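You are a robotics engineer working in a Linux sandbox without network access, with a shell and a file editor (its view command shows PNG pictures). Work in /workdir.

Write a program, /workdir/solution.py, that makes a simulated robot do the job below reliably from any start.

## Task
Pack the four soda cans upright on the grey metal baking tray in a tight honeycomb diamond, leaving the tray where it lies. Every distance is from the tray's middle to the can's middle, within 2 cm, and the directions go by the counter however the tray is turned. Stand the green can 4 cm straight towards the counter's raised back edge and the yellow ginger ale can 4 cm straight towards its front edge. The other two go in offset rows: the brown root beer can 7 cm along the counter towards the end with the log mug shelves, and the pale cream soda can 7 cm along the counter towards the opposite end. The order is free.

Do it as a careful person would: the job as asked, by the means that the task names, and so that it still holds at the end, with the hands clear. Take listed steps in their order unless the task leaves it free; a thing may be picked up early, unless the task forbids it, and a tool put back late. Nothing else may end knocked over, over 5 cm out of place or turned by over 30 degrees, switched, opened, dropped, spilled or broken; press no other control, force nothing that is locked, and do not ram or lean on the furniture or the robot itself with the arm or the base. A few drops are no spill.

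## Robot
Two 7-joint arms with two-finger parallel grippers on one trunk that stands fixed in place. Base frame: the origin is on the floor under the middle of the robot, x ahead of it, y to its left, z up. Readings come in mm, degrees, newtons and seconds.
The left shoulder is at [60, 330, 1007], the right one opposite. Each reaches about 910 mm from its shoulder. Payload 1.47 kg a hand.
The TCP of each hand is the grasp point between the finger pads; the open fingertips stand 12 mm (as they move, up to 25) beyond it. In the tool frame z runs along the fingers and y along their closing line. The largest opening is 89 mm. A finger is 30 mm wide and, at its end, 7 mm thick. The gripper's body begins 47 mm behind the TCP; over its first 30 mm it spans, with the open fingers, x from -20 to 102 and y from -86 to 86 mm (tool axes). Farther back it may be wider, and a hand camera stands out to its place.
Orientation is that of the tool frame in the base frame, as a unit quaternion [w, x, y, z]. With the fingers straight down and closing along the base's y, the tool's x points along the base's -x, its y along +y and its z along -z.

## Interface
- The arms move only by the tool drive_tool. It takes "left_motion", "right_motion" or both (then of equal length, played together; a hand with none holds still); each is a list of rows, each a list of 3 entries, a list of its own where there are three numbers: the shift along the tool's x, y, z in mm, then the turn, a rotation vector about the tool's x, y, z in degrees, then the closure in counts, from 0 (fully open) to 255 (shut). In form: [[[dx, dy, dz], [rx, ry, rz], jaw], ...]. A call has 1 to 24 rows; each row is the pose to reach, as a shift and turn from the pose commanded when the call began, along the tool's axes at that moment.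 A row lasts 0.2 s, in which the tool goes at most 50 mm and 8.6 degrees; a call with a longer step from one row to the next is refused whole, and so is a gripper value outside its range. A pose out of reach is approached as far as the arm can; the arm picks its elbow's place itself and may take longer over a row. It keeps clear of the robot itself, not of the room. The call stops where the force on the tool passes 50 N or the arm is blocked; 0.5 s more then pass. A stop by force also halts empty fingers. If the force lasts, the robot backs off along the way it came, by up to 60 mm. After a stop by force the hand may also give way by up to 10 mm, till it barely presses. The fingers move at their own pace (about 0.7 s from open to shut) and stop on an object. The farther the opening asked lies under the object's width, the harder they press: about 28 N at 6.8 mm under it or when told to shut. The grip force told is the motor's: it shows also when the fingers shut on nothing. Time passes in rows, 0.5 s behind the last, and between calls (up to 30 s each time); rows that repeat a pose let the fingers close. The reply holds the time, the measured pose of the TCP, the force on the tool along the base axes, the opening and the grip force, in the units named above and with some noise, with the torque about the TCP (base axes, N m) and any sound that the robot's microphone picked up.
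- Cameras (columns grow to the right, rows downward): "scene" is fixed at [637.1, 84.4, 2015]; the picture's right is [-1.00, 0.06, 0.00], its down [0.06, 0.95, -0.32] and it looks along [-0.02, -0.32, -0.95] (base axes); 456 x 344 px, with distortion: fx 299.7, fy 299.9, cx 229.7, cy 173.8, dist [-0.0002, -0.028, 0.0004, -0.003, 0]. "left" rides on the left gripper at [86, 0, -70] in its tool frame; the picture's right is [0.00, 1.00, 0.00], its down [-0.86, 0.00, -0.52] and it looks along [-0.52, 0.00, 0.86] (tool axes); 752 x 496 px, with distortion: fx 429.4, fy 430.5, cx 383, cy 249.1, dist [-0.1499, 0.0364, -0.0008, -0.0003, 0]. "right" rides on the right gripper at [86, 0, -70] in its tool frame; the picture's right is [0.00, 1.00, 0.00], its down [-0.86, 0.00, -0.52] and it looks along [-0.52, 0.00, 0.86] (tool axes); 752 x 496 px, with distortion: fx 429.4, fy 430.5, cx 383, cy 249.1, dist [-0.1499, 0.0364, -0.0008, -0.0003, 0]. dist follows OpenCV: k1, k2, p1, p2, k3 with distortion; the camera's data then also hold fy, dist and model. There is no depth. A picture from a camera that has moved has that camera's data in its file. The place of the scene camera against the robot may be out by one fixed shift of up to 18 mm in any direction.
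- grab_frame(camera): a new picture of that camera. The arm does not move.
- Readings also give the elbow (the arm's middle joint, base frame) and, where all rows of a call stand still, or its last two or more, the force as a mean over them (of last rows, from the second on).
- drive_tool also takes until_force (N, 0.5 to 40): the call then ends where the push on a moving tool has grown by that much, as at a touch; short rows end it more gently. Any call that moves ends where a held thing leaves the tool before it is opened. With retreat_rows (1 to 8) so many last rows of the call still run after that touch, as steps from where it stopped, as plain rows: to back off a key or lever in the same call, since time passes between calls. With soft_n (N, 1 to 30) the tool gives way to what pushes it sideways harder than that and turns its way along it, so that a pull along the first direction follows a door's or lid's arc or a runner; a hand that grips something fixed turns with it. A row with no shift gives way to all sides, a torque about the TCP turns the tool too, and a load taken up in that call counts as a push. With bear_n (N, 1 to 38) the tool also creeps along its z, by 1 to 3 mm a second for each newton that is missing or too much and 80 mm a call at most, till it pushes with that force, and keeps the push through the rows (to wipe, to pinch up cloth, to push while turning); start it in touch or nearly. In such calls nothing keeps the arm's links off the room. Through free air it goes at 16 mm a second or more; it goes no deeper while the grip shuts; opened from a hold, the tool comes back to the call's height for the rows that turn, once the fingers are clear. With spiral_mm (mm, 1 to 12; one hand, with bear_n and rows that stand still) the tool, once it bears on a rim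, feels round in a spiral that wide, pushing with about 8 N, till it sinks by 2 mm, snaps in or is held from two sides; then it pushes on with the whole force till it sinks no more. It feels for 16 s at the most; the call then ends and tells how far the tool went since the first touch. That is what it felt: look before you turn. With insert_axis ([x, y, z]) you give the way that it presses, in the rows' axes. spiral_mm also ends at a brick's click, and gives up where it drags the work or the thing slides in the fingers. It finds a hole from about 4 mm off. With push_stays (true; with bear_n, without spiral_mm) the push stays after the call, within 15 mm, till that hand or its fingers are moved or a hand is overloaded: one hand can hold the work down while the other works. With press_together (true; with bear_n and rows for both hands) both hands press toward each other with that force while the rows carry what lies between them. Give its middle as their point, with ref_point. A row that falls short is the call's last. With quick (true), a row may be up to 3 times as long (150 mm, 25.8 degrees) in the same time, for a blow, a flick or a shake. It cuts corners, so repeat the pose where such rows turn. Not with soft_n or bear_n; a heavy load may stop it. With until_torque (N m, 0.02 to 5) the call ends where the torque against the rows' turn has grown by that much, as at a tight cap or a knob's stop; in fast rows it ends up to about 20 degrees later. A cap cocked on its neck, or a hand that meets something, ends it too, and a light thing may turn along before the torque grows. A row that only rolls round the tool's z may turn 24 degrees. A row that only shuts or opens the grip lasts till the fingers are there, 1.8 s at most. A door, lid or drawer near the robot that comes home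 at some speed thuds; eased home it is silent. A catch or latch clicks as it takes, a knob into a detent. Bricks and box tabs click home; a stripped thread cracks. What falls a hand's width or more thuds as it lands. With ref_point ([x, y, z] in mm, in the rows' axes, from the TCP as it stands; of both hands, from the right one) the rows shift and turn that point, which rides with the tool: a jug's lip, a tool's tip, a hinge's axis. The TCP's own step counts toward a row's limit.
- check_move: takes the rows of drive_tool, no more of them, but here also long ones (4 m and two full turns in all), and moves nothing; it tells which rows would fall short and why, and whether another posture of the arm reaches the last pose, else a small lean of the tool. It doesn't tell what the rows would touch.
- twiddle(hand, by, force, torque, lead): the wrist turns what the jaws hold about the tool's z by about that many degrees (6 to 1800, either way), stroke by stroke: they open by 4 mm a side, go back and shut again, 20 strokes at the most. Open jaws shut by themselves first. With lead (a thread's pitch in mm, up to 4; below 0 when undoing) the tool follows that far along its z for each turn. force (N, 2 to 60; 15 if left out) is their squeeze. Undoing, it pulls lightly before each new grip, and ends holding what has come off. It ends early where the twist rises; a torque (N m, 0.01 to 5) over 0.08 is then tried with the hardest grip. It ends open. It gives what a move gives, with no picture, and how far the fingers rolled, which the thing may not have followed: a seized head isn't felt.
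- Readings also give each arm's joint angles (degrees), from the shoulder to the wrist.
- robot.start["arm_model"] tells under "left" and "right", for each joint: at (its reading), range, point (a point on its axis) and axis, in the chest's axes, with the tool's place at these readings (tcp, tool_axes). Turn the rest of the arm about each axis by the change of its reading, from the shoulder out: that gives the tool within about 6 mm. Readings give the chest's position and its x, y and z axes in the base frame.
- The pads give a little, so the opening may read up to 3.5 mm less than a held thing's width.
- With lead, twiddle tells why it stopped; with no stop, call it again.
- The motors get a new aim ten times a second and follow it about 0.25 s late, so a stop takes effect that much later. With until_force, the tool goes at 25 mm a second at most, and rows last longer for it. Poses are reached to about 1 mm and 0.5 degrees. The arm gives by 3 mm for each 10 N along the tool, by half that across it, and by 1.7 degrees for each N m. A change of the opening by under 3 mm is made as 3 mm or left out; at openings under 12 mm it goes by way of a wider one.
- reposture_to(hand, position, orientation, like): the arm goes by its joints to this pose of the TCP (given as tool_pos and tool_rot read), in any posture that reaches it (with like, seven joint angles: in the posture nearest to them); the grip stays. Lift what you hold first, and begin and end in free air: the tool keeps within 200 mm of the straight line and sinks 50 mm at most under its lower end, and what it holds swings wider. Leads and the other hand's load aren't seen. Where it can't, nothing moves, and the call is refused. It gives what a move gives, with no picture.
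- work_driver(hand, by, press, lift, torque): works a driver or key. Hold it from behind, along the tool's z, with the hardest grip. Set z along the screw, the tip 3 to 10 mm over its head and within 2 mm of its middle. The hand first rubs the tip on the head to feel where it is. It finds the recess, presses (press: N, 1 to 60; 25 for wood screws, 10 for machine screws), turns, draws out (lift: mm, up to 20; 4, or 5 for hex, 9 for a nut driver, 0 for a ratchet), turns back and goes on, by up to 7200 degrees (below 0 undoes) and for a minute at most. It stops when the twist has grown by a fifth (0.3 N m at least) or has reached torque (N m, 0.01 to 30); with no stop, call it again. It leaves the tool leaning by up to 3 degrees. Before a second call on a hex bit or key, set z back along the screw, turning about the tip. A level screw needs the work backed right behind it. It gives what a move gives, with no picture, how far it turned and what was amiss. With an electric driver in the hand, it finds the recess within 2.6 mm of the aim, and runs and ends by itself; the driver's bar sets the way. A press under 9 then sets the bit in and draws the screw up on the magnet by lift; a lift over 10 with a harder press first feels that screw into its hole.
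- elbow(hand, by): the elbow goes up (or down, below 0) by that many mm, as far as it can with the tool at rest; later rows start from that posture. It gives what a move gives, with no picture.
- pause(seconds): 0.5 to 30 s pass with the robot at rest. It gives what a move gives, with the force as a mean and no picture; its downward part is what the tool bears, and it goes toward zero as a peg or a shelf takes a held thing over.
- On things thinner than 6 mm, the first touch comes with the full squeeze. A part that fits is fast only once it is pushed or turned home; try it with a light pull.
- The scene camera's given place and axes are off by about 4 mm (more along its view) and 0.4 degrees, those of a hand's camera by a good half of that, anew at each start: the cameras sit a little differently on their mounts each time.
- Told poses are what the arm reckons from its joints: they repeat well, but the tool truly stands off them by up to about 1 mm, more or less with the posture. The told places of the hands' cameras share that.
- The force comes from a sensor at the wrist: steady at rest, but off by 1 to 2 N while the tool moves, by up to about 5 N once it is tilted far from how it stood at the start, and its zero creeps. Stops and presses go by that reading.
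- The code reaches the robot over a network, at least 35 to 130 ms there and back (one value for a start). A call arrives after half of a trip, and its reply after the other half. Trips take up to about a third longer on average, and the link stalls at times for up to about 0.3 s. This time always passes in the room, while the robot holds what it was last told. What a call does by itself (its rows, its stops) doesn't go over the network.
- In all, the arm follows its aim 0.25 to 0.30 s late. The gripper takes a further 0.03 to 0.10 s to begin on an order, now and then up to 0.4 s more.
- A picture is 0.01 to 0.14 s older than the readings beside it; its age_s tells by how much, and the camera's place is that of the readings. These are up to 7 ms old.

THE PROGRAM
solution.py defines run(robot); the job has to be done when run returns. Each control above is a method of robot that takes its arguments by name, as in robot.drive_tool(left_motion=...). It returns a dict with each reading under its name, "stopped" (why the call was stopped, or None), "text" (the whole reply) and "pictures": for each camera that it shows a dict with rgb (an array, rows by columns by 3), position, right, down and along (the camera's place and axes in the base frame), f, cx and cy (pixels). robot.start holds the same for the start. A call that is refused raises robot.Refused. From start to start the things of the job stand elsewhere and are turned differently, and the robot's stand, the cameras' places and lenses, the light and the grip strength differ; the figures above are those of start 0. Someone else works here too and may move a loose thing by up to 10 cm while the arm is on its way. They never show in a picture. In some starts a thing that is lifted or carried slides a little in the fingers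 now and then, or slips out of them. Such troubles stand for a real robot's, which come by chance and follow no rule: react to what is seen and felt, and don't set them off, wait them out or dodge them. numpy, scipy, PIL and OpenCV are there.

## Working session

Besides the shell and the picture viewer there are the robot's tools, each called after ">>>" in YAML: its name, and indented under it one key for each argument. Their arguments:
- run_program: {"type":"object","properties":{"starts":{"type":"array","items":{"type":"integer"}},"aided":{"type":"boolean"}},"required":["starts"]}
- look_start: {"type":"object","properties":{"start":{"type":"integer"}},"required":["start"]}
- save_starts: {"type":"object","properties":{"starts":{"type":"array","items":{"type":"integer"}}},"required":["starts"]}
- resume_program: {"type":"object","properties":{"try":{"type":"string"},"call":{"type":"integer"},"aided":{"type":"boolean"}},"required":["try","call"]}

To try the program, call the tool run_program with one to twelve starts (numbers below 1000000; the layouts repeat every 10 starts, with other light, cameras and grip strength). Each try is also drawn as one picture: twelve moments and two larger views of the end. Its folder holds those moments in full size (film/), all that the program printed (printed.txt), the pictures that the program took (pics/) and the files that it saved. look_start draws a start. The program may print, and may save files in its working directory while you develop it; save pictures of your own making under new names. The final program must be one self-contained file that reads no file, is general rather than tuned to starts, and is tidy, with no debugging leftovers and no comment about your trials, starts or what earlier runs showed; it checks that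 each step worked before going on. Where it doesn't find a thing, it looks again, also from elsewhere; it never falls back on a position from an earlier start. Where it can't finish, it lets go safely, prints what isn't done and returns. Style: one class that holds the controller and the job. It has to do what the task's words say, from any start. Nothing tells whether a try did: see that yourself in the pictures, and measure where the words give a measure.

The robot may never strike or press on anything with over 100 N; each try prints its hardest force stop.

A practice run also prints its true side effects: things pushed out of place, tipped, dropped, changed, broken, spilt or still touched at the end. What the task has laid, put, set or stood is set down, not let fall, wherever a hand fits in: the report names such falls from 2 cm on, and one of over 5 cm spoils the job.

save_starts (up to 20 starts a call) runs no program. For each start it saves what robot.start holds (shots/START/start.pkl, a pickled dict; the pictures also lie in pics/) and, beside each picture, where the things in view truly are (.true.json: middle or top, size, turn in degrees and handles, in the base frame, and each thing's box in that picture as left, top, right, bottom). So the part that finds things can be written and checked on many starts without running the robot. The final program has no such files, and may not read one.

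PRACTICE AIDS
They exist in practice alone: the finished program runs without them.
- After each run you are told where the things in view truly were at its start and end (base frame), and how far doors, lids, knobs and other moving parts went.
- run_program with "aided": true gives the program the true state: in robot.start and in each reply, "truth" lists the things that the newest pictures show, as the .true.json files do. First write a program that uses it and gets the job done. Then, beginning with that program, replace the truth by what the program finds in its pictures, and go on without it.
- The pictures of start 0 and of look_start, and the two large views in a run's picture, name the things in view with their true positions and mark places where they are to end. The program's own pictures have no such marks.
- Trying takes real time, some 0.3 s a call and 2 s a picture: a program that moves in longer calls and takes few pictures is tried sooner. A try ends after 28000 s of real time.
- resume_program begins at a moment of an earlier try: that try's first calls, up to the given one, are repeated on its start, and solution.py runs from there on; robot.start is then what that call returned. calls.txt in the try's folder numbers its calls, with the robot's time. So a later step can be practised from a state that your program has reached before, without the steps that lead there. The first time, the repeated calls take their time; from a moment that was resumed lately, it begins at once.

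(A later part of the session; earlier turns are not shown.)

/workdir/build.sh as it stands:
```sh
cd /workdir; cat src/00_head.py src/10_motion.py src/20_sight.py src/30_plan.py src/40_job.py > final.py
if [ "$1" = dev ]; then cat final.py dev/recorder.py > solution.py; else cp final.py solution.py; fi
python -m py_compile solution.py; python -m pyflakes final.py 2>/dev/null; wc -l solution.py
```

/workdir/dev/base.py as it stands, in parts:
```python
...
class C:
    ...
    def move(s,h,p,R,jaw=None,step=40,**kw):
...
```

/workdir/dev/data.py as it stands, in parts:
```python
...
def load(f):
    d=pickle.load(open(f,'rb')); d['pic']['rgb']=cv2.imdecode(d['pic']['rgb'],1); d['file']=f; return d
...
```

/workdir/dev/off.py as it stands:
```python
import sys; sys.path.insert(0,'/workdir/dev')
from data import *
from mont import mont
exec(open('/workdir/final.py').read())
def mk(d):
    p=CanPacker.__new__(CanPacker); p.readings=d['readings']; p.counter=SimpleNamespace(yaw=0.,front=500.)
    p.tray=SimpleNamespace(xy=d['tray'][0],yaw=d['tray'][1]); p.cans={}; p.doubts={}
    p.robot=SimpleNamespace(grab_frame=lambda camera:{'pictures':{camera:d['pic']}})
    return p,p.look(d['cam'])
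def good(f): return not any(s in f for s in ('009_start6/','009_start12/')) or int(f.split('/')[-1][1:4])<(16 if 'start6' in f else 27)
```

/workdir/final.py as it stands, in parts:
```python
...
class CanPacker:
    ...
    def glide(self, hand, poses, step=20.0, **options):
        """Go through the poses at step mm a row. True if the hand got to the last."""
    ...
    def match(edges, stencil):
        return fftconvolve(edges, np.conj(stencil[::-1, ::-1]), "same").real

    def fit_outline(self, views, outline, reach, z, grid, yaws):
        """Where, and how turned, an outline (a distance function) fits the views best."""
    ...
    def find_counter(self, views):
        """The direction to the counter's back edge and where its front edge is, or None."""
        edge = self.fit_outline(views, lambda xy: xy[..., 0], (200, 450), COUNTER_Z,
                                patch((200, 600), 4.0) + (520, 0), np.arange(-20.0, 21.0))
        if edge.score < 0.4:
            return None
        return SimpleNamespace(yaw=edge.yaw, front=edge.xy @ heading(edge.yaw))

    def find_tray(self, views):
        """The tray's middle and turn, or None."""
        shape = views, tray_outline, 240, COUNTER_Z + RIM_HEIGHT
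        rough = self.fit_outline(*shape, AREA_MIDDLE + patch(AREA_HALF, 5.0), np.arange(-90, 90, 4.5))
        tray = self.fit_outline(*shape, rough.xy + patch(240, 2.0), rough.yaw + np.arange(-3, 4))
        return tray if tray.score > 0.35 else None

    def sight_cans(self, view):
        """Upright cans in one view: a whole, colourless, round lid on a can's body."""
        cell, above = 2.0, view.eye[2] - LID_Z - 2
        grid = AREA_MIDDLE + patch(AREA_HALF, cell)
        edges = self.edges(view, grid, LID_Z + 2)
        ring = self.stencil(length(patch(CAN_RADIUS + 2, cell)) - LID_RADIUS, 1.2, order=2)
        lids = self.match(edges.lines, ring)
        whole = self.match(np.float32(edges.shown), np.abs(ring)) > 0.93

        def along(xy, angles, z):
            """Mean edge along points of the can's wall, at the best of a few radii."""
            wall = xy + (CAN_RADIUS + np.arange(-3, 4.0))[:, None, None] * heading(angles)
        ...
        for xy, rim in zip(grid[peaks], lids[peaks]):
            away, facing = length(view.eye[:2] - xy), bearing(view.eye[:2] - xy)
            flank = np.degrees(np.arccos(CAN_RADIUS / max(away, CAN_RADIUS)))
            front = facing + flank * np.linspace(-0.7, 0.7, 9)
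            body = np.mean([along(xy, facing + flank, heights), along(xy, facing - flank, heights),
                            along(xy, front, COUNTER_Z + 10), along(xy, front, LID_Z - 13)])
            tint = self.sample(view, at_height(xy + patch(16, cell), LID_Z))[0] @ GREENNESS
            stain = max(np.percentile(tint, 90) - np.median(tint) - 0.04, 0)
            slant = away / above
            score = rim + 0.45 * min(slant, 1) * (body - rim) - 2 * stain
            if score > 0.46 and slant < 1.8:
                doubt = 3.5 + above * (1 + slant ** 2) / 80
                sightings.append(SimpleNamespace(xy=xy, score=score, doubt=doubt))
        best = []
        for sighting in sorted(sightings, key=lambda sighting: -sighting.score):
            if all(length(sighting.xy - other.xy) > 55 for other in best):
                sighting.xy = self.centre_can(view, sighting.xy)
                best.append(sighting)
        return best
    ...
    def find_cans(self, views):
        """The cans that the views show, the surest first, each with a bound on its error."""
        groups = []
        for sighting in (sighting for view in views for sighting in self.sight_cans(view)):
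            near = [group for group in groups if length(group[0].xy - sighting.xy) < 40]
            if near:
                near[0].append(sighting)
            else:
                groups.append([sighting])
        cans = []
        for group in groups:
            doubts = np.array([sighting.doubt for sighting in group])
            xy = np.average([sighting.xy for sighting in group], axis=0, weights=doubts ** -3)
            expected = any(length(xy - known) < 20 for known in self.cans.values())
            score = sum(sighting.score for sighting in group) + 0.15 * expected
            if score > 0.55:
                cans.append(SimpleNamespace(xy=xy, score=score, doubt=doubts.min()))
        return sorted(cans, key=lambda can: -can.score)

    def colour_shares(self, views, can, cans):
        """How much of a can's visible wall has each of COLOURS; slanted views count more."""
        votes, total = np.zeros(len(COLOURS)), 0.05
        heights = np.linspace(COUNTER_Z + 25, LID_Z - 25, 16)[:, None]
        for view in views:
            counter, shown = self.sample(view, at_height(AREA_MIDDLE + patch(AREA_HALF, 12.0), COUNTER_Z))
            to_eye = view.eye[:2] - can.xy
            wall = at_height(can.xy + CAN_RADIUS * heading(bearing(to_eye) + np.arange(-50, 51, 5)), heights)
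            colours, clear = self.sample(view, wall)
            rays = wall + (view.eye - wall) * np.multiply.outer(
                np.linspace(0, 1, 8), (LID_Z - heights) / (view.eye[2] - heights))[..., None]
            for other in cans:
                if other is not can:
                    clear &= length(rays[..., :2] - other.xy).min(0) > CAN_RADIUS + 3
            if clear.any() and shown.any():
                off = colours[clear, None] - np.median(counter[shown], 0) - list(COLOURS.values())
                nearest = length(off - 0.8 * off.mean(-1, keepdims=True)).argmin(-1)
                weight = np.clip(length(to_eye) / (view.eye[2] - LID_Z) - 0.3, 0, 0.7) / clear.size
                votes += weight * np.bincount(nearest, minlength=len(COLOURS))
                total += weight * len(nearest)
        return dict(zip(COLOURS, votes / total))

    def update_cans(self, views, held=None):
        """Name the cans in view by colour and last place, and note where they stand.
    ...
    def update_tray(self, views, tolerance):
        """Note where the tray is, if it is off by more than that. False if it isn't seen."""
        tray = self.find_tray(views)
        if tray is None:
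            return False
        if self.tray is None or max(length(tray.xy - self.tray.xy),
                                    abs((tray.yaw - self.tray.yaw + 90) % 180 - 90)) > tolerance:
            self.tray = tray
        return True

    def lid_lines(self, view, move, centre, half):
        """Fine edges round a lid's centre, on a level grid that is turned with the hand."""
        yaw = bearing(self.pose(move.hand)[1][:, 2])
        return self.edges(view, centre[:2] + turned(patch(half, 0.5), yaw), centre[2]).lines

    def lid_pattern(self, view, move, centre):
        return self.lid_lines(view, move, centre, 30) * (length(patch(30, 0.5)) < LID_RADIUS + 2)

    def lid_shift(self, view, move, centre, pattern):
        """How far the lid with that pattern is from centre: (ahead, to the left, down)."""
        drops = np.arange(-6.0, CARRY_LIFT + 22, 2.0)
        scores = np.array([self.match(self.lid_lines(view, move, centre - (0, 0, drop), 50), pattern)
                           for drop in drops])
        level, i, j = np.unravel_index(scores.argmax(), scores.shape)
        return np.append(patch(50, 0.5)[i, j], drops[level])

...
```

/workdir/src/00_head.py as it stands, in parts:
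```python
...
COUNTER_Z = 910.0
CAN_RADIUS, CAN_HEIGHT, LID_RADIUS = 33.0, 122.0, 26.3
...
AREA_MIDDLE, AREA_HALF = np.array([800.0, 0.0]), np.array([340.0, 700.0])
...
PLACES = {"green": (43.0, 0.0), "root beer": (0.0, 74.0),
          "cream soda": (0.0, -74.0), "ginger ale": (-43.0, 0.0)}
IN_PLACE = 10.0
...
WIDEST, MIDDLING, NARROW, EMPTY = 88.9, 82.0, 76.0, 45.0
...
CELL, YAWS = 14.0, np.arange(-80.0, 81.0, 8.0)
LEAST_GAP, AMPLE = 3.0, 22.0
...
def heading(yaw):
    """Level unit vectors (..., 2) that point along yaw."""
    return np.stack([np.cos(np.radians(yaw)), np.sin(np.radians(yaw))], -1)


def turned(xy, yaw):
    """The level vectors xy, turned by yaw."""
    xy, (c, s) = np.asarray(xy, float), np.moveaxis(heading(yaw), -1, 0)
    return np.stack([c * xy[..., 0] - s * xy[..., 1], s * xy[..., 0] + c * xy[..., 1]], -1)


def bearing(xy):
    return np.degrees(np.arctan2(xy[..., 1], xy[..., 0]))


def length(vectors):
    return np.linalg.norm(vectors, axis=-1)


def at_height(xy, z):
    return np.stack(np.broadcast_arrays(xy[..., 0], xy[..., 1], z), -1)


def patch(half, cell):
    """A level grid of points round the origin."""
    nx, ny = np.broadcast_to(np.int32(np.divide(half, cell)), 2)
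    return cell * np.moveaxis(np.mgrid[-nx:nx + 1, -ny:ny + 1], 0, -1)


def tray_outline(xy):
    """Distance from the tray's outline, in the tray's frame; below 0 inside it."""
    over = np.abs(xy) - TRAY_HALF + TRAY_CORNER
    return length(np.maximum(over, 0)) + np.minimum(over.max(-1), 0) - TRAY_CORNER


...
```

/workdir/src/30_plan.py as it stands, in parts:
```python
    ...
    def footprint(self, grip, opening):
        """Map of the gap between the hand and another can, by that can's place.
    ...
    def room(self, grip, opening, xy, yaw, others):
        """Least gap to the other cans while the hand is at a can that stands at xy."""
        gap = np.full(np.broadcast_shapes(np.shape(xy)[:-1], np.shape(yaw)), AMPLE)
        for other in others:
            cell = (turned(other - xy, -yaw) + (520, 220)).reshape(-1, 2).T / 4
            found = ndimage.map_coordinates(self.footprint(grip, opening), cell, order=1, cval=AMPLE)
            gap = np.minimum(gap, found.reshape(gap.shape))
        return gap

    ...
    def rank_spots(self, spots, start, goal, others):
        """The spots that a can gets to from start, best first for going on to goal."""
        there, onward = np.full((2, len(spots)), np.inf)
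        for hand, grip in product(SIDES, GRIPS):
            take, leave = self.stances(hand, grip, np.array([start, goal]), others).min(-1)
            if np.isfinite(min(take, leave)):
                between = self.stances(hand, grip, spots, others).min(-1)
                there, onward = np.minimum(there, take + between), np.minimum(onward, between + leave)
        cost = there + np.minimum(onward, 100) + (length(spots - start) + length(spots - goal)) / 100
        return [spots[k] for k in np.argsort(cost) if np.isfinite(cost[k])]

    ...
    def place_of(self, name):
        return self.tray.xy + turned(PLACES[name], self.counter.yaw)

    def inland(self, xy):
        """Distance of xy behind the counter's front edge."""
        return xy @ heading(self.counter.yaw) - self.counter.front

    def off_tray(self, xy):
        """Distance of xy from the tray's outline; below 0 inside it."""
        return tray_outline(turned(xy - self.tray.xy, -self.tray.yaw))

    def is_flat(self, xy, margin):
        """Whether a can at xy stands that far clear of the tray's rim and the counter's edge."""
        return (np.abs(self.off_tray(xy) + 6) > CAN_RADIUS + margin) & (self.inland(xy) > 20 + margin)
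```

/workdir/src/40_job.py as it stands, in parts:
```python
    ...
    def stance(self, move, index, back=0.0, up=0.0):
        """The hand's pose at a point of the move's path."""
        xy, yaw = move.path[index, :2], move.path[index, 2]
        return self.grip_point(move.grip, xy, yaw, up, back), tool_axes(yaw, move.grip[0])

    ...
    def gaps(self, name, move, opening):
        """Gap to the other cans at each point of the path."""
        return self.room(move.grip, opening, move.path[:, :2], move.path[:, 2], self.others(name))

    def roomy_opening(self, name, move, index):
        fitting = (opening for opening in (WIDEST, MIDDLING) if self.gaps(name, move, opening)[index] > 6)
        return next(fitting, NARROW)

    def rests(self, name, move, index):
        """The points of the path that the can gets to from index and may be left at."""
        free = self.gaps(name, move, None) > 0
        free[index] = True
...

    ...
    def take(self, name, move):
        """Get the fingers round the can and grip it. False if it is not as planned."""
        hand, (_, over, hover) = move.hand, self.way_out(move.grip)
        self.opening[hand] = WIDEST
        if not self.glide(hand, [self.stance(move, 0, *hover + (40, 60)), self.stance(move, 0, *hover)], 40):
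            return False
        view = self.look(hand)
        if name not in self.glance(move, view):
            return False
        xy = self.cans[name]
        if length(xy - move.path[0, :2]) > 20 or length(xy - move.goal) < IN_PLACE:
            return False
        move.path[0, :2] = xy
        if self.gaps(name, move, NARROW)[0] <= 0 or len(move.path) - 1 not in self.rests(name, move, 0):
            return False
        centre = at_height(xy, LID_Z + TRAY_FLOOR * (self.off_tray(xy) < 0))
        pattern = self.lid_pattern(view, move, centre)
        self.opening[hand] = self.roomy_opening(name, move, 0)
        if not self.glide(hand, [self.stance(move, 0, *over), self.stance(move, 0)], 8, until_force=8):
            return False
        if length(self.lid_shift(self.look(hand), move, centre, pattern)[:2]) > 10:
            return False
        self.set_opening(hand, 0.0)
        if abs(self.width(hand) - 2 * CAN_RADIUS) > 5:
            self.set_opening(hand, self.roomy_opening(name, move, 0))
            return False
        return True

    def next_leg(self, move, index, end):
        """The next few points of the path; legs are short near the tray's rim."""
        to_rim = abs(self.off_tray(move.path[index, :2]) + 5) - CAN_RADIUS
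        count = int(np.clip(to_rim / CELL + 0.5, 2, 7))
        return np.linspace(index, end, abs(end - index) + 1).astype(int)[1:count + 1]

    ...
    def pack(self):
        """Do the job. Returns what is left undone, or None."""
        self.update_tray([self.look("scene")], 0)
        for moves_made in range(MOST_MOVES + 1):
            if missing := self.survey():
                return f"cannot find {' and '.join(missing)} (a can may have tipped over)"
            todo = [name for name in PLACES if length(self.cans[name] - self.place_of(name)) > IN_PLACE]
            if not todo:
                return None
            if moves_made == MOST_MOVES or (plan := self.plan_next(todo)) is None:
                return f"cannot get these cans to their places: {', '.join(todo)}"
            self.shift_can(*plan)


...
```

```bash
cd /workdir; python - <<'E'
def sub(f,a,b):
    s=open(f).read(); assert s.count(a)==1,(f,a,s.count(a)); open(f,'w').write(s.replace(a,b))
S='src/20_sight.py'; P='src/30_plan.py'; J='src/40_job.py'
sub(S,'''            slant = away / above
            score = rim + 0.45 * min(slant, 1) * (body - rim) - 2 * stain
''','''            expected = any(length(xy - known) < 20 for known in self.cans.values())
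            slant = away / above
            score = rim + 0.45 * min(slant, 1) * (body - rim) - 2 * stain + 0.1 * expected
''')
sub(S,'''            expected = any(length(xy - known) < 20 for known in self.cans.values())
            score = sum(sighting.score for sighting in group) + 0.15 * expected
''','''            score = sum(sighting.score for sighting in group)
''')
sub(S,'''        rough = self.fit_outline(*shape, AREA_MIDDLE + patch(AREA_HALF, 5.0), np.arange(-90, 90, 4.5))
''','''        rough = self.fit_outline(*shape, work_area(5.0), np.arange(-90, 90, 4.5))
''')
sub(S,'grid = AREA_MIDDLE + patch(AREA_HALF, cell)','grid = work_area(cell)')
sub(S,'at_height(AREA_MIDDLE + patch(AREA_HALF, 12.0), COUNTER_Z)','at_height(work_area(12.0), COUNTER_Z)')
sub('src/00_head.py','''def tray_outline(xy):''','''def work_area(cell):
    """A level grid over the part of the counter that lies before the robot."""
    return AREA_MIDDLE + patch(AREA_HALF, cell)


def tray_outline(xy):''')
sub(S,'''            wall = at_height(can.xy + CAN_RADIUS * heading(bearing(to_eye) + np.arange(-50, 51, 5)), heights)
''','''            front = heading(bearing(to_eye) + np.arange(-50, 51, 5))
            wall = at_height(can.xy + CAN_RADIUS * front, heights)
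''')
sub(S,'''        scores = np.array([self.match(self.lid_lines(view, move, centre - (0, 0, drop), 50), pattern)
                           for drop in drops])
''','''        levels = (self.lid_lines(view, move, centre - (0, 0, drop), 50) for drop in drops)
        scores = np.array([self.match(lines, pattern) for lines in levels])
''')
sub(S,'''    def lid_pattern(self, view, move, centre):
''','''    def lid_pattern(self, view, move, centre):
        """The look of a lid, by which it is found again in later views."""
''')
sub(P,'''        for other in others:
            cell = (turned(other - xy, -yaw) + (520, 220)).reshape(-1, 2).T / 4
            found = ndimage.map_coordinates(self.footprint(grip, opening), cell, order=1, cval=AMPLE)
''','''        footprint = self.footprint(grip, opening)
        for other in others:
            cell = (turned(other - xy, -yaw) + (520, 220)).reshape(-1, 2).T / 4
            found = ndimage.map_coordinates(footprint, cell, order=1, cval=AMPLE)
''')
sub(P,'''                there, onward = np.minimum(there, take + between), np.minimum(onward, between + leave)
        cost = there + np.minimum(onward, 100) + (length(spots - start) + length(spots - goal)) / 100
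''','''                there = np.minimum(there, take + between)
                onward = np.minimum(onward, between + leave)
        detour = length(spots - start) + length(spots - goal)
        cost = there + np.minimum(onward, 100) + detour / 100
''')
sub(P,'''        return (np.abs(self.off_tray(xy) + 6) > CAN_RADIUS + margin) & (self.inland(xy) > 20 + margin)
''','''        return (self.rim_gap(xy) > margin) & (self.inland(xy) > 20 + margin)
''')
sub(P,'''    def is_flat(self''','''    def rim_gap(self, xy):
        """Distance of a can at xy from the middle of the tray's rim."""
        return np.abs(self.off_tray(xy) + 6) - CAN_RADIUS

    def is_flat(self''')
sub(J,'''        to_rim = abs(self.off_tray(move.path[index, :2]) + 5) - CAN_RADIUS
        count = int(np.clip(to_rim / CELL + 0.5, 2, 7))
''','''        count = int(np.clip(self.rim_gap(move.path[index, :2]) / CELL + 0.5, 2, 7))
''')
sub(J,'''        fitting = (opening for opening in (WIDEST, MIDDLING) if self.gaps(name, move, opening)[index] > 6)
        return next(fitting, NARROW)
''','''        """The widest opening that keeps the fingers off the other cans."""
        for opening in (WIDEST, MIDDLING):
            if self.gaps(name, move, opening)[index] > 6:
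                return opening
        return NARROW
''')
sub(J,'''        if not self.glide(hand, [self.stance(move, 0, *hover + (40, 60)), self.stance(move, 0, *hover)], 40):
''','''        approach = [self.stance(move, 0, *hover + (40, 60)), self.stance(move, 0, *hover)]
        if not self.glide(hand, approach, 40):
''')
sub(J,'''        if self.gaps(name, move, NARROW)[0] <= 0 or len(move.path) - 1 not in self.rests(name, move, 0):
''','''        last = len(move.path) - 1
        if self.gaps(name, move, NARROW)[0] <= 0 or last not in self.rests(name, move, 0):
''')
sub(J,'''        if not self.glide(hand, [self.stance(move, 0, *over), self.stance(move, 0)], 8, until_force=8):
''','''        descent = [self.stance(move, 0, *over), self.stance(move, 0)]
        if not self.glide(hand, descent, 8, until_force=8):
''')
sub(J,'''            todo = [name for name in PLACES if length(self.cans[name] - self.place_of(name)) > IN_PLACE]
''','''            todo = [name for name in PLACES
                    if length(self.cans[name] - self.place_of(name)) > IN_PLACE]
''')
E
sh build.sh dev; awk 'length>100 {print FILENAME": "FNR": "length}' final.py; sed -n '/the job$/,$p' final.py
```

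```text
903 solution.py
    # ----------------------------------------------------------------- the job

    def stance(self, move, index, back=0.0, up=0.0):
        """The hand's pose at a point of the move's path."""
        xy, yaw = move.path[index, :2], move.path[index, 2]
        return self.grip_point(move.grip, xy, yaw, up, back), tool_axes(yaw, move.grip[0])

    def held_lid(self, move):
        """Where the centre of the held can's lid is, if the can has not slid."""
        tcp, axes = self.pose(move.hand)
        return tcp + np.append(AXIS_AHEAD * heading(bearing(axes[:, 2])), move.grip[1])

    def gaps(self, name, move, opening):
        """Gap to the other cans at each point of the path."""
        return self.room(move.grip, opening, move.path[:, :2], move.path[:, 2], self.others(name))

    def roomy_opening(self, name, move, index):
        """The widest opening that keeps the fingers off the other cans."""
        for opening in (WIDEST, MIDDLING):
            if self.gaps(name, move, opening)[index] > 6:
                return opening
        return NARROW

    def rests(self, name, move, index):
        """The points of the path that the can gets to from index and may be left at."""
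        free = self.gaps(name, move, None) > 0
        free[index] = True
        stretches = ndimage.label(free)[0]
        fit = self.is_flat(move.path[:, :2], 14) & (self.gaps(name, move, NARROW) > 0)
        return np.flatnonzero(fit & (stretches == stretches[index])).tolist()

    def glance(self, move, own_view, held=None):
        """Check on the tray and the standing cans with both hands' cameras."""
        views = [own_view, *(self.look(hand) for hand in SIDES if hand != move.hand)]
        if held:
            lid = self.held_lid(move)
            round_it = lid[:2] + (CAN_RADIUS + 4) * heading(np.arange(0, 360, 20))
            for view in views:
                self.hide(view, at_height(round_it, np.c_[[COUNTER_Z, lid[2]]]))
        self.update_tray(views, 14)
        return self.update_cans(views, held)

    def take(self, name, move):
        """Get the fingers round the can and grip it. False if it is not as planned."""
        hand, (_, over, hover) = move.hand, self.way_out(move.grip)
        self.opening[hand] = WIDEST
        approach = [self.stance(move, 0, *hover + (40, 60)), self.stance(move, 0, *hover)]
        if not self.glide(hand, approach, 40):
            return False
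        view = self.look(hand)
        if name not in self.glance(move, view):
            return False
        xy = self.cans[name]
        if length(xy - move.path[0, :2]) > 20 or length(xy - move.goal) < IN_PLACE:
            return False
        move.path[0, :2] = xy
        last = len(move.path) - 1
        if self.gaps(name, move, NARROW)[0] <= 0 or last not in self.rests(name, move, 0):
            return False
        centre = at_height(xy, LID_Z + TRAY_FLOOR * (self.off_tray(xy) < 0))
        pattern = self.lid_pattern(view, move, centre)
        self.opening[hand] = self.roomy_opening(name, move, 0)
        descent = [self.stance(move, 0, *over), self.stance(move, 0)]
        if not self.glide(hand, descent, 8, until_force=8):
            return False
        if length(self.lid_shift(self.look(hand), move, centre, pattern)[:2]) > 10:
            return False
        self.set_opening(hand, 0.0)
        if abs(self.width(hand) - 2 * CAN_RADIUS) > 5:
            self.set_opening(hand, self.roomy_opening(name, move, 0))
            return False
        return True

    def next_leg(self, move, index, end):
        """The next few points of the path; legs are short near the tray's rim."""
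        count = int(np.clip(self.rim_gap(move.path[index, :2]) / CELL + 0.5, 2, 7))
        return np.linspace(index, end, abs(end - index) + 1).astype(int)[1:count + 1]

    def carry(self, name, move):
        """Take the can along the path and stand it down, checking on it after each leg.

        A can that slides in the fingers, or whose way gets blocked, is stood down at the
        nearest fit point instead. Returns the point of the path where it was left.
        """
        hand, last = move.hand, len(move.path) - 1
        pattern = self.lid_pattern(self.look(hand), move, self.held_lid(move))
        index, unfit, lowered = 0, [], False
        steady = self.glide(hand, [self.stance(move, 0, up=CARRY_LIFT)], 10)
        for _ in range(MOST_LEGS):
            if self.width(hand) < EMPTY:
                break
            view = self.look(hand)
            shift = self.lid_shift(view, move, self.held_lid(move), pattern)
            standing = self.held_lid(move)[2] - shift[2] < LID_Z + 12
            if standing and (lowered or self.width(hand) < 2 * CAN_RADIUS - 5):
                break
            if lowered:
                unfit.append(index)
            steady = steady and length(shift[:2]) < 6 and shift[2] < move.grip[1] / 3
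            self.glance(move, view, held=name)
            rests = [k for k in self.rests(name, move, index) if k not in unfit]
            nearest = min(rests, key=lambda k: abs(k - index), default=index)
            end = last if steady and last in rests else nearest
            lowered = end == index
            if lowered:
                self.lower(move, index)
                continue
            lift = CARRY_LIFT + np.clip(shift[2] - 3, 0, 28)
            leg = self.next_leg(move, index, end)
            if self.glide(hand, [self.stance(move, k, up=lift) for k in (index, *leg)]):
                index = leg[-1]
            else:
                steady = False
        else:
            self.lower(move, index)
        return index

    def lower(self, move, index):
        """Go down until the can's foot touches."""
        up = self.pose(move.hand)[0][2] - self.stance(move, index)[0][2]
        way = [self.stance(move, index, up=up), self.stance(move, index, up=-8)]
        self.glide(move.hand, way, 3.5, until_force=5)

    def rise(self, move, back, up):
        """Go straight up to at least that far over the grip's height, and back."""
        tcp, axes = self.pose(move.hand)
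        z = max(tcp[2], LID_Z - move.grip[1] + up)
        return at_height(tcp[:2] - back * heading(bearing(axes[:, 2])), z), axes

    def shift_can(self, name, move):
        """Make one move, as far as it goes well, and get the hand clear again."""
        hand, (_, over, hover) = move.hand, self.way_out(move.grip)
        taken = self.take(name, move)
        index = self.carry(name, move) if taken else 0
        self.setbacks = [] if index else [*self.setbacks, move]
        if taken:
            self.cans[name], self.doubts[name] = self.held_lid(move)[:2], np.inf
            if self.width(hand) > EMPTY:
                self.set_opening(hand, self.roomy_opening(name, move, index))
        self.glide(hand, [self.rise(move, *over), self.rise(move, *hover)], 12)
        if taken:
            self.update_cans([self.look(hand)])
        self.opening[hand] = WIDEST
        self.glide(hand, [self.rise(move, 60, hover[1] + 80)], 30)

    def survey(self):
        """Look at everything, from more places if need be. Returns what was not found."""
        views, known = [], bool(self.cans)
        for lookout in LOOKOUTS:
            for hand in SIDES:
                self.go_to_lookout(hand, lookout)
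            views += [self.look(hand) for hand in SIDES]
            if not known:
                self.cans, self.doubts = {}, {}
            self.counter = self.counter or self.find_counter(views)
            seen = self.update_cans(views)
            missing = [f"the {name} can" for name in PLACES if name not in seen]
            if not self.update_tray(views, 5 if known else 0):
                missing.append("the tray")
            if self.counter is None:
                missing.append("the counter's edge")
            if not missing and (known or min(seen.values()) > 0.15):
                break
        return missing

    def pack(self):
        """Do the job. Returns what is left undone, or None."""
        self.update_tray([self.look("scene")], 0)
        for moves_made in range(MOST_MOVES + 1):
            if missing := self.survey():
                return f"cannot find {' and '.join(missing)} (a can may have tipped over)"
            todo = [name for name in PLACES
                    if length(self.cans[name] - self.place_of(name)) > IN_PLACE]
            if not todo:
                return None
            if moves_made == MOST_MOVES or (plan := self.plan_next(todo)) is None:
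                return f"cannot get these cans to their places: {', '.join(todo)}"
            self.shift_can(*plan)


def run(robot):
    undone = CanPacker(robot).pack()
    print(f"Not done: {undone}." if undone else "All four cans stand in their places.")
```

```bash
cd /workdir; for f in runs/01[345]_*/log.txt; do echo -n "$(grep -o 'tray \[[^]]*\] [-0-9.]*' $f | sort -u | wc -l) "; done; echo; python - <<'E'
def sub(f,a,b):
    s=open(f).read(); assert s.count(a)==1,(f,a,s.count(a)); open(f,'w').write(s.replace(a,b))
S='src/20_sight.py'; P='src/30_plan.py'; J='src/40_job.py'
sub(J,'''            nearest = min(rests''','''            if lowered and not rests:
                break
            nearest = min(rests''')
sub(J,'''            seen = self.update_cans(views)
            missing = [f"the {name} can" for name in PLACES if name not in seen]
            if not self.update_tray(views, 5 if known else 0):
                missing.append("the tray")
            if self.counter is None:
                missing.append("the counter's edge")
''','''            missing = [] if self.counter else ["the counter's edge"]
            if not self.update_tray(views, 5 if known else 0):
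                missing.append("the tray")
            seen = self.update_cans(views)
            missing += [f"an upright {name} can" for name in PLACES if name not in seen]
''')
sub(J,'''return f"cannot find {' and '.join(missing)} (a can may have tipped over)"''','''return f"the cans are not packed; cannot find {', '.join(missing)}"''')
sub(S,'''        if self.tray is None or max(length(tray.xy - self.tray.xy),
                                    abs((tray.yaw - self.tray.yaw + 90) % 180 - 90)) > tolerance:
            self.tray = tray
        return True
''','''        self.tray = self.tray or tray
        shift, turn = tray.xy - self.tray.xy, (tray.yaw - self.tray.yaw + 90) % 180 - 90
        for name, xy in self.cans.items():
            if length(shift) > 25 and self.off_tray(xy) < 0:
                self.cans[name], self.doubts[name] = xy + shift, np.inf
        if max(length(shift), abs(turn)) > tolerance:
            self.tray = tray
        return True
''')
sub(S,'''"""Note where the tray is, if it is off by more than that. False if it isn't seen."""''','''"""Note where the tray is, if it is off by more than that. False if it isn't seen.

        Cans that stand on a tray that was moved have gone along with it.
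        """''')
E
sh build.sh; cmp final.py solution.py; grep -n -i -e trial -e 'start [0-9]' -e truth -e open\( solution.py; cd dev; python - <<'E'
from off import *
import pickle
D=pickle.load(open('/tmp/views.pkl','rb')); d=D[0]; d['pic']['rgb']=cv2.imdecode(d['pic']['rgb'],1)*0+100
p,v=mk(d); print(p.update_cans([v]),p.update_tray([v],5),p.find_counter([v]))
E
```

```text
1 1 1 1 1 1 1 1 1 1 1 1 1 1 1 1 1 1 1 1 1 2 2 
853 solution.py
{} False None
```

>>> run_program:
  starts: [100,101,102,103,104,105,106,107,108,109]

```text
start 100: the program ran to its end; ended at 237 s after 183 calls; force stops 0; side effects: none; picture: runs/016_start100/film.png
truly, at the start (base frame, mm): soda can middle [720.0, -408.0, 971.0], turned 0.0 degrees; baking sheet top [819.0, -131.0, 914.0], turned 90.0 degrees; soda can middle [720.0, 152.0, 971.0], turned 0.0 degrees; soda can middle [599.0, -410.0, 971.0], turned -9.0 degrees; soda can middle [602.0, 165.0, 971.0], turned -8.0 degrees
truly, at the end (base frame, mm): soda can middle [862.0, -131.0, 975.0], turned 48.0 degrees; soda can middle [776.0, -131.0, 975.0], turned -31.0 degrees; soda can middle [820.0, -56.0, 975.0], turned -18.0 degrees; soda can middle [821.0, -204.0, 975.0], turned -24.0 degrees
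truly, parts that move: sideboard right drawer slides from 0 (shut) to 384 (open) mm: 0 at the start, 0 to 0 on the way, 0 at the end; sideboard left drawer slides from 0 (shut) to 384 (open) mm: 0 at the start, 0 to 0 on the way, 0 at the end; coffee cabinet right drawer slides from 0 (shut) to 384 (open) mm: 0 at the start, 0 to 0 on the way, 0 at the end
All four cans stand in their places.

start 101: the program ran to its end; ended at 232 s after 186 calls; force stops 0; side effects: none; picture: runs/016_start101/film.png
truly, at the start (base frame, mm): soda can middle [720.0, -183.0, 971.0], turned 0.0 degrees; baking sheet top [871.0, 119.0, 914.0], turned 90.0 degrees; soda can middle [720.0, 377.0, 971.0], turned 0.0 degrees; soda can middle [598.0, -209.0, 971.0], turned 8.0 degrees; soda can middle [613.0, 381.0, 971.0], turned -84.0 degrees
truly, at the end (base frame, mm): soda can middle [912.0, 117.0, 975.0], turned 64.0 degrees; baking sheet top [871.0, 119.0, 914.0], turned 90.0 degrees; soda can middle [827.0, 118.0, 975.0], turned -1.0 degrees; soda can middle [870.0, 192.0, 975.0], turned 32.0 degrees; soda can middle [871.0, 44.0, 975.0], turned -76.0 degrees
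truly, parts that move: sideboard left drawer slides from 0 (shut) to 384 (open) mm: 0 at the start, 0 to 0 on the way, 0 at the end; coffee cabinet right drawer slides from 0 (shut) to 384 (open) mm: 0 at the start, 0 to 0 on the way, 0 at the end
All four cans stand in their places.

start 102: the program ran to its end; ended at 385 s after 308 calls; force stops 0; side effects: none; picture: runs/016_start102/film.png
truly, at the start (base frame, mm): soda can middle [701.0, -272.0, 971.0], turned -82.0 degrees; baking sheet top [786.0, -10.0, 914.0], turned 90.0 degrees; soda can middle [709.0, 280.0, 971.0], turned 0.0 degrees; soda can middle [579.0, -270.0, 971.0], turned 0.0 degrees; soda can middle [579.0, 270.0, 971.0], turned 0.0 degrees
truly, at the end (base frame, mm): soda can middle [830.0, -6.0, 975.0], turned -96.0 degrees; baking sheet top [786.0, -10.0, 914.0], turned 90.0 degrees; soda can middle [744.0, -7.0, 975.0], turned -46.0 degrees; soda can middle [787.0, 67.0, 975.0], turned 30.0 degrees; soda can middle [787.0, -81.0, 975.0], turned -21.0 degrees
truly, parts that move: sideboard right drawer slides from 0 (shut) to 384 (open) mm: 0 at the start, 0 to 0 on the way, 0 at the end; sideboard left drawer slides from 0 (shut) to 384 (open) mm: 0 at the start, 0 to 0 on the way, 0 at the end; coffee cabinet right drawer slides from 0 (shut) to 384 (open) mm: 0 at the start, 0 to 0 on the way, 0 at the end
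All four cans stand in their places.

start 103: the program ran to its end; ended at 236 s after 189 calls; force stops 0; side effects: none; picture: runs/016_start103/film.png
truly, at the start (base frame, mm): soda can middle [720.0, -456.0, 971.0], turned 0.0 degrees; baking sheet top [795.0, -195.0, 914.0], turned 90.0 degrees; soda can middle [720.0, 104.0, 971.0], turned 0.0 degrees; soda can middle [600.0, -469.0, 971.0], turned -178.0 degrees; soda can middle [627.0, 99.0, 971.0], turned 176.0 degrees
truly, at the end (base frame, mm): soda can middle [837.0, -193.0, 975.0], turned 81.0 degrees; baking sheet top [795.0, -195.0, 914.0], turned 90.0 degrees; soda can middle [750.0, -194.0, 975.0], turned -31.0 degrees; soda can middle [793.0, -120.0, 975.0], turned -177.0 degrees; soda can middle [794.0, -267.0, 975.0], turned 164.0 degrees
truly, parts that move: sideboard right drawer slides from 0 (shut) to 384 (open) mm: 0 at the start, 0 to 0 on the way, 0 at the end; sideboard left drawer slides from 0 (shut) to 384 (open) mm: 0 at the start, 0 to 0 on the way, 0 at the end
All four cans stand in their places.

start 104: the program ran to its end; ended at 234 s after 198 calls; force stops 0; side effects: none; picture: runs/016_start104/film.png
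truly, at the start (base frame, mm): soda can middle [720.0, -245.0, 971.0], turned 0.0 degrees; baking sheet top [762.0, 23.0, 914.0], turned 90.0 degrees; soda can middle [720.0, 315.0, 971.0], turned 0.0 degrees; soda can middle [590.0, -235.0, 971.0], turned 0.0 degrees; soda can middle [580.0, 296.0, 971.0], turned -97.0 degrees
truly, at the end (base frame, mm): soda can middle [801.0, 23.0, 975.0], turned -16.0 degrees; baking sheet top [762.0, 23.0, 914.0], turned 90.0 degrees; soda can middle [719.0, 23.0, 975.0], turned 0.0 degrees; soda can middle [762.0, 95.0, 975.0], turned 31.0 degrees; soda can middle [758.0, -52.0, 975.0], turned -123.0 degrees
truly, parts that move: sideboard right drawer slides from 0 (shut) to 384 (open) mm: 0 at the start, 0 to 0 on the way, 0 at the end; sideboard left drawer slides from 0 (shut) to 384 (open) mm: 0 at the start, 0 to 0 on the way, 0 at the end; coffee cabinet right drawer slides from 0 (shut) to 384 (open) mm: 0 at the start, 0 to 0 on the way, 0 at the end
All four cans stand in their places.

start 105: the program ran to its end; ended at 235 s after 198 calls; force stops 0; side effects: none; picture: runs/016_start105/film.png
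truly, at the start (base frame, mm): soda can middle [720.0, -255.0, 971.0], turned 0.0 degrees; baking sheet top [763.0, 26.0, 914.0], turned 90.0 degrees; soda can middle [731.0, 294.0, 971.0], turned -95.0 degrees; soda can middle [590.0, -245.0, 971.0], turned 0.0 degrees; soda can middle [595.0, 310.0, 971.0], turned -2.0 degrees
truly, at the end (base frame, mm): soda can middle [806.0, 29.0, 975.0], turned -17.0 degrees; baking sheet top [763.0, 26.0, 914.0], turned 90.0 degrees; soda can middle [723.0, 27.0, 975.0], turned -86.0 degrees; soda can middle [763.0, 100.0, 975.0], turned 29.0 degrees; soda can middle [763.0, -47.0, 975.0], turned -26.0 degrees
truly, parts that move: sideboard left drawer slides from 0 (shut) to 384 (open) mm: 0 at the start, 0 to 0 on the way, 0 at the end; sideboard right drawer slides from 0 (shut) to 384 (open) mm: 0 at the start, 0 to 0 on the way, 0 at the end; coffee cabinet right drawer slides from 0 (shut) to 384 (open) mm: 0 at the start, 0 to 0 on the way, 0 at the end
All four cans stand in their places.

start 106: the program ran to its end; ended at 256 s after 208 calls; force stops 0; side effects: none; picture: runs/016_start106/film.png
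truly, at the start (base frame, mm): soda can middle [720.0, -259.0, 971.0], turned 0.0 degrees; baking sheet top [812.0, 28.0, 914.0], turned 90.0 degrees; soda can middle [720.0, 301.0, 971.0], turned 0.0 degrees; soda can middle [607.0, -247.0, 971.0], turned 9.0 degrees; soda can middle [607.0, 306.0, 971.0], turned -99.0 degrees
truly, at the end (base frame, mm): soda can middle [854.0, 26.0, 975.0], turned 1.0 degrees; baking sheet top [812.0, 28.0, 914.0], turned 90.0 degrees; soda can middle [769.0, 27.0, 975.0], turned 0.0 degrees; soda can middle [811.0, 100.0, 975.0], turned 42.0 degrees; soda can middle [813.0, -46.0, 975.0], turned -122.0 degrees
truly, parts that move: sideboard left drawer slides from 0 (shut) to 384 (open) mm: 0 at the start, 0 to 0 on the way, 0 at the end; sideboard right drawer slides from 0 (shut) to 384 (open) mm: 0 at the start, 0 to 0 on the way, 0 at the end; coffee cabinet right drawer slides from 0 (shut) to 384 (open) mm: 0 at the start, 0 to 0 on the way, 0 at the end
All four cans stand in their places.

start 107: the program ran to its end; ended at 237 s after 186 calls; force stops 0; side effects: none; picture: runs/016_start107/film.png
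truly, at the start (base frame, mm): soda can middle [720.0, -459.0, 971.0], turned 0.0 degrees; baking sheet top [730.0, -175.0, 914.0], turned 90.0 degrees; soda can middle [720.0, 101.0, 971.0], turned 0.0 degrees; soda can middle [591.0, -485.0, 971.0], turned 92.0 degrees; soda can middle [590.0, 91.0, 971.0], turned 0.0 degrees
truly, at the end (base frame, mm): soda can middle [771.0, -173.0, 975.0], turned 80.0 degrees; baking sheet top [730.0, -175.0, 914.0], turned 90.0 degrees; soda can middle [685.0, -173.0, 975.0], turned -32.0 degrees; soda can middle [729.0, -100.0, 975.0], turned 94.0 degrees; soda can middle [729.0, -248.0, 975.0], turned -24.0 degrees
truly, parts that move: sideboard right drawer slides from 0 (shut) to 384 (open) mm: 0 at the start, 0 to 0 on the way, 0 at the end; sideboard left drawer slides from 0 (shut) to 384 (open) mm: 0 at the start, 0 to 0 on the way, 0 at the end
All four cans stand in their places.

start 108: the program ran to its end; ended at 440 s after 332 calls; force stops 0; side effects: none; picture: runs/016_start108/film.png
truly, at the start (base frame, mm): soda can middle [720.0, -242.0, 971.0], turned 0.0 degrees; baking sheet top [801.0, 54.0, 914.0], turned 90.0 degrees; soda can middle [709.0, 302.0, 971.0], turned -172.0 degrees; soda can middle [590.0, -232.0, 971.0], turned 0.0 degrees; soda can middle [590.0, 308.0, 971.0], turned 0.0 degrees
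truly, at the end (base frame, mm): soda can middle [846.0, 53.0, 975.0], turned -48.0 degrees; soda can middle [762.0, 55.0, 975.0], turned -166.0 degrees; soda can middle [794.0, 126.0, 975.0], turned 24.0 degrees; soda can middle [802.0, -22.0, 975.0], turned -23.0 degrees
truly, parts that move: sideboard left drawer slides from 0 (shut) to 384 (open) mm: 0 at the start, 0 to 0 on the way, 0 at the end; sideboard right drawer slides from 0 (shut) to 384 (open) mm: 0 at the start, 0 to 0 on the way, 0 at the end; coffee cabinet right drawer slides from 0 (shut) to 384 (open) mm: 0 at the start, 0 to 0 on the way, 0 at the end
All four cans stand in their places.

start 109: the program ran to its end; ended at 322 s after 249 calls; force stops 0; side effects: none; picture: runs/016_start109/film.png
truly, at the start (base frame, mm): soda can middle [720.0, -497.0, 971.0], turned 0.0 degrees; baking sheet top [762.0, -223.0, 914.0], turned 90.0 degrees; soda can middle [698.0, 41.0, 971.0], turned 82.0 degrees; soda can middle [590.0, -487.0, 971.0], turned 0.0 degrees; soda can middle [590.0, 53.0, 971.0], turned 0.0 degrees
truly, at the end (base frame, mm): soda can middle [809.0, -222.0, 975.0], turned 54.0 degrees; soda can middle [722.0, -223.0, 975.0], turned 75.0 degrees; soda can middle [766.0, -150.0, 975.0], turned -5.0 degrees; soda can middle [767.0, -295.0, 975.0], turned -7.0 degrees
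truly, parts that move: sideboard right drawer slides from 0 (shut) to 384 (open) mm: 0 at the start, 0 to 0 on the way, 0 at the end; sideboard left drawer slides from 0 (shut) to 384 (open) mm: 0 at the start, 0 to 0 on the way, 0 at the end
All four cans stand in their places.
```

View /workdir/runs/016_start108/film.png

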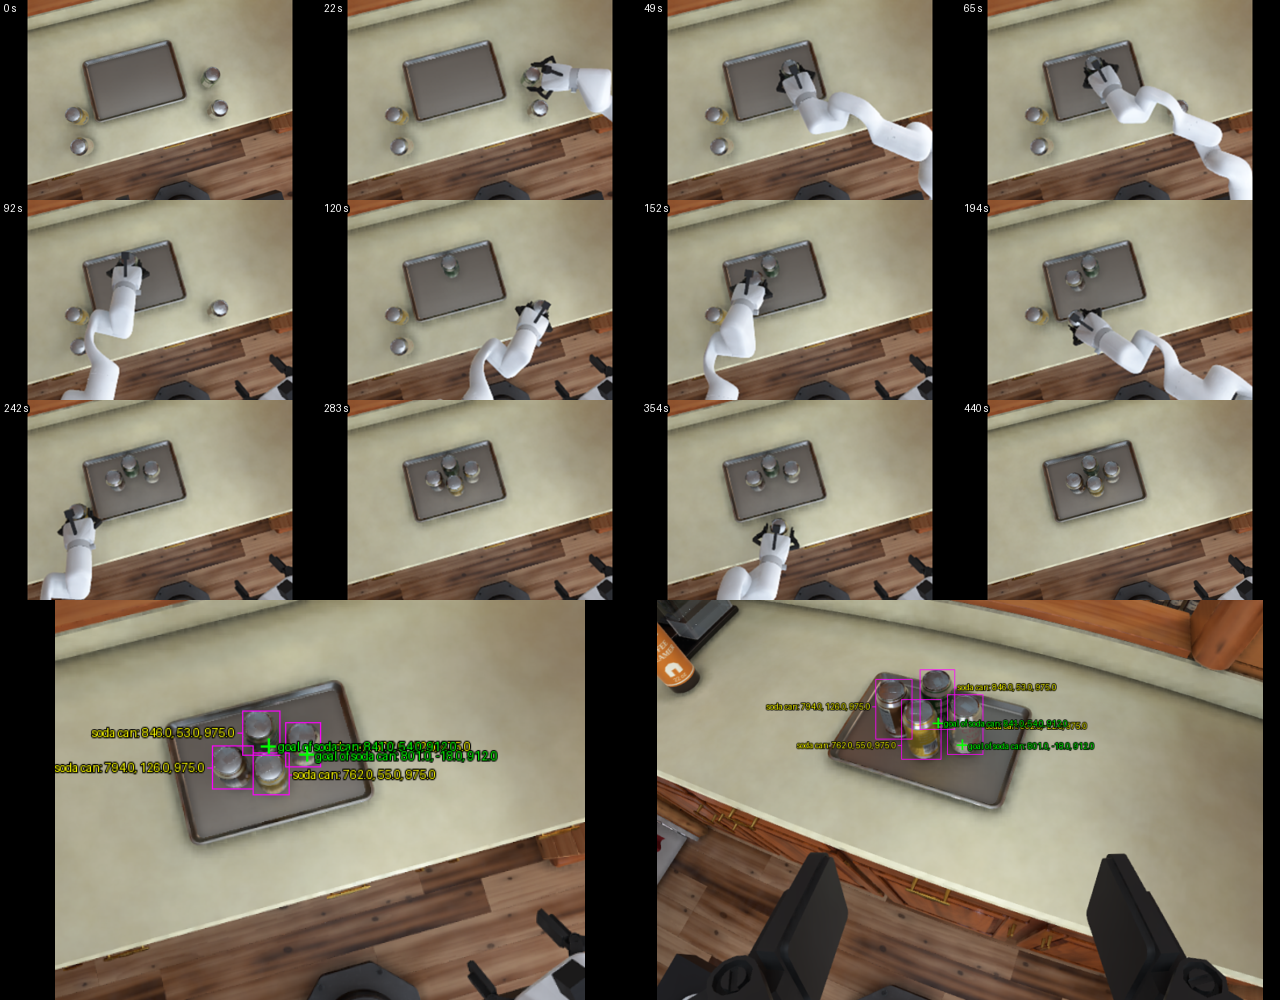

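```bash
cd /workdir/runs/016_start108; ls; ls pics | head -8; ls pics | wc -l; head -c 700 pics/$(ls pics | grep json | sed -n 20p); echo; head -12 calls.txt
```

```text
calls.txt
film
film.png
pics
printed.txt
solution.py
000_left.json
000_left.png
000_right.json
000_right.png
000_scene.json
000_scene.png
001_scene.json
001_scene.png
400
{"position": [385.9, 292.8, 1519.9], "right": [-0.3242, -0.946, 0.0022], "down": [-0.8436, 0.2881, -0.4532], "along": [0.428, -0.1488, -0.8914], "f": 429.4, "cx": 383.0, "cy": 249.1, "fy": 430.5, "dist": [-0.1499, 0.0364, -0.0008, -0.0003, 0], "model": "radial", "age_s": 0.02}
1 0.1 s grab_frame
2 3.6 s reposture_to
3 6.9 s reposture_to
4 6.9 s grab_frame
5 7.0 s grab_frame
6 16.1 s drive_tool
7 16.2 s grab_frame
8 16.4 s grab_frame
9 21.9 s drive_tool
10 21.9 s grab_frame
11 24.1 s drive_tool
12 24.1 s grab_frame
```

```bash
cd /workdir; cp solution.py good_v1.py; sh build.sh dev
```

```text
911 solution.py
```

>>> run_program:
  starts: [102,108,109]
  aided: true

```text
start 102: the program ran to its end; ended at 351 s after 273 calls; force stops 0; side effects: none; picture: runs/017_start102/film.png
truly, at the start (base frame, mm): soda can middle [701.0, -272.0, 971.0], turned -82.0 degrees; baking sheet top [786.0, -10.0, 914.0], turned 90.0 degrees; soda can middle [709.0, 280.0, 971.0], turned 0.0 degrees; soda can middle [579.0, -270.0, 971.0], turned 0.0 degrees; soda can middle [579.0, 270.0, 971.0], turned 0.0 degrees
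truly, at the end (base frame, mm): soda can middle [828.0, -8.0, 975.0], turned -93.0 degrees; baking sheet top [786.0, -10.0, 914.0], turned 90.0 degrees; soda can middle [744.0, -7.0, 975.0], turned 18.0 degrees; soda can middle [786.0, 66.0, 975.0], turned 30.0 degrees; soda can middle [787.0, -80.0, 975.0], turned -21.0 degrees
truly, parts that move: sideboard right drawer slides from 0 (shut) to 384 (open) mm: 0 at the start, 0 to 0 on the way, 0 at the end; sideboard left drawer slides from 0 (shut) to 384 (open) mm: 0 at the start, 0 to 0 on the way, 0 at the end; coffee cabinet right drawer slides from 0 (shut) to 384 (open) mm: 0 at the start, 0 to 0 on the way, 0 at the end
All four cans stand in their places.

start 108: the program ran to its end; ended at 439 s after 330 calls; force stops 0; side effects: none; picture: runs/017_start108/film.png
truly, at the start (base frame, mm): soda can middle [720.0, -242.0, 971.0], turned 0.0 degrees; baking sheet top [801.0, 54.0, 914.0], turned 90.0 degrees; soda can middle [709.0, 302.0, 971.0], turned -172.0 degrees; soda can middle [590.0, -232.0, 971.0], turned 0.0 degrees; soda can middle [590.0, 308.0, 971.0], turned 0.0 degrees
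truly, at the end (base frame, mm): soda can middle [845.0, 53.0, 975.0], turned -55.0 degrees; soda can middle [749.0, 55.0, 975.0], turned 138.0 degrees; soda can middle [806.0, 124.0, 975.0], turned 23.0 degrees; soda can middle [802.0, -21.0, 975.0], turned -24.0 degrees
truly, parts that move: sideboard left drawer slides from 0 (shut) to 384 (open) mm: 0 at the start, 0 to 0 on the way, 0 at the end; sideboard right drawer slides from 0 (shut) to 384 (open) mm: 0 at the start, 0 to 0 on the way, 0 at the end; coffee cabinet right drawer slides from 0 (shut) to 384 (open) mm: 0 at the start, 0 to 0 on the way, 0 at the end
All four cans stand in their places.

start 109: the program ran to its end; ended at 232 s after 189 calls; force stops 0; side effects: none; picture: runs/017_start109/film.png
truly, at the start (base frame, mm): soda can middle [720.0, -497.0, 971.0], turned 0.0 degrees; baking sheet top [762.0, -223.0, 914.0], turned 90.0 degrees; soda can middle [698.0, 41.0, 971.0], turned 82.0 degrees; soda can middle [590.0, -487.0, 971.0], turned 0.0 degrees; soda can middle [590.0, 53.0, 971.0], turned 0.0 degrees
truly, at the end (base frame, mm): soda can middle [808.0, -223.0, 975.0], turned 56.0 degrees; soda can middle [723.0, -223.0, 975.0], turned 57.0 degrees; soda can middle [767.0, -149.0, 975.0], turned -4.0 degrees; soda can middle [767.0, -296.0, 975.0], turned -8.0 degrees
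truly, parts that move: sideboard right drawer slides from 0 (shut) to 384 (open) mm: 0 at the start, 0 to 0 on the way, 0 at the end; sideboard left drawer slides from 0 (shut) to 384 (open) mm: 0 at the start, 0 to 0 on the way, 0 at the end
All four cans stand in their places.
```

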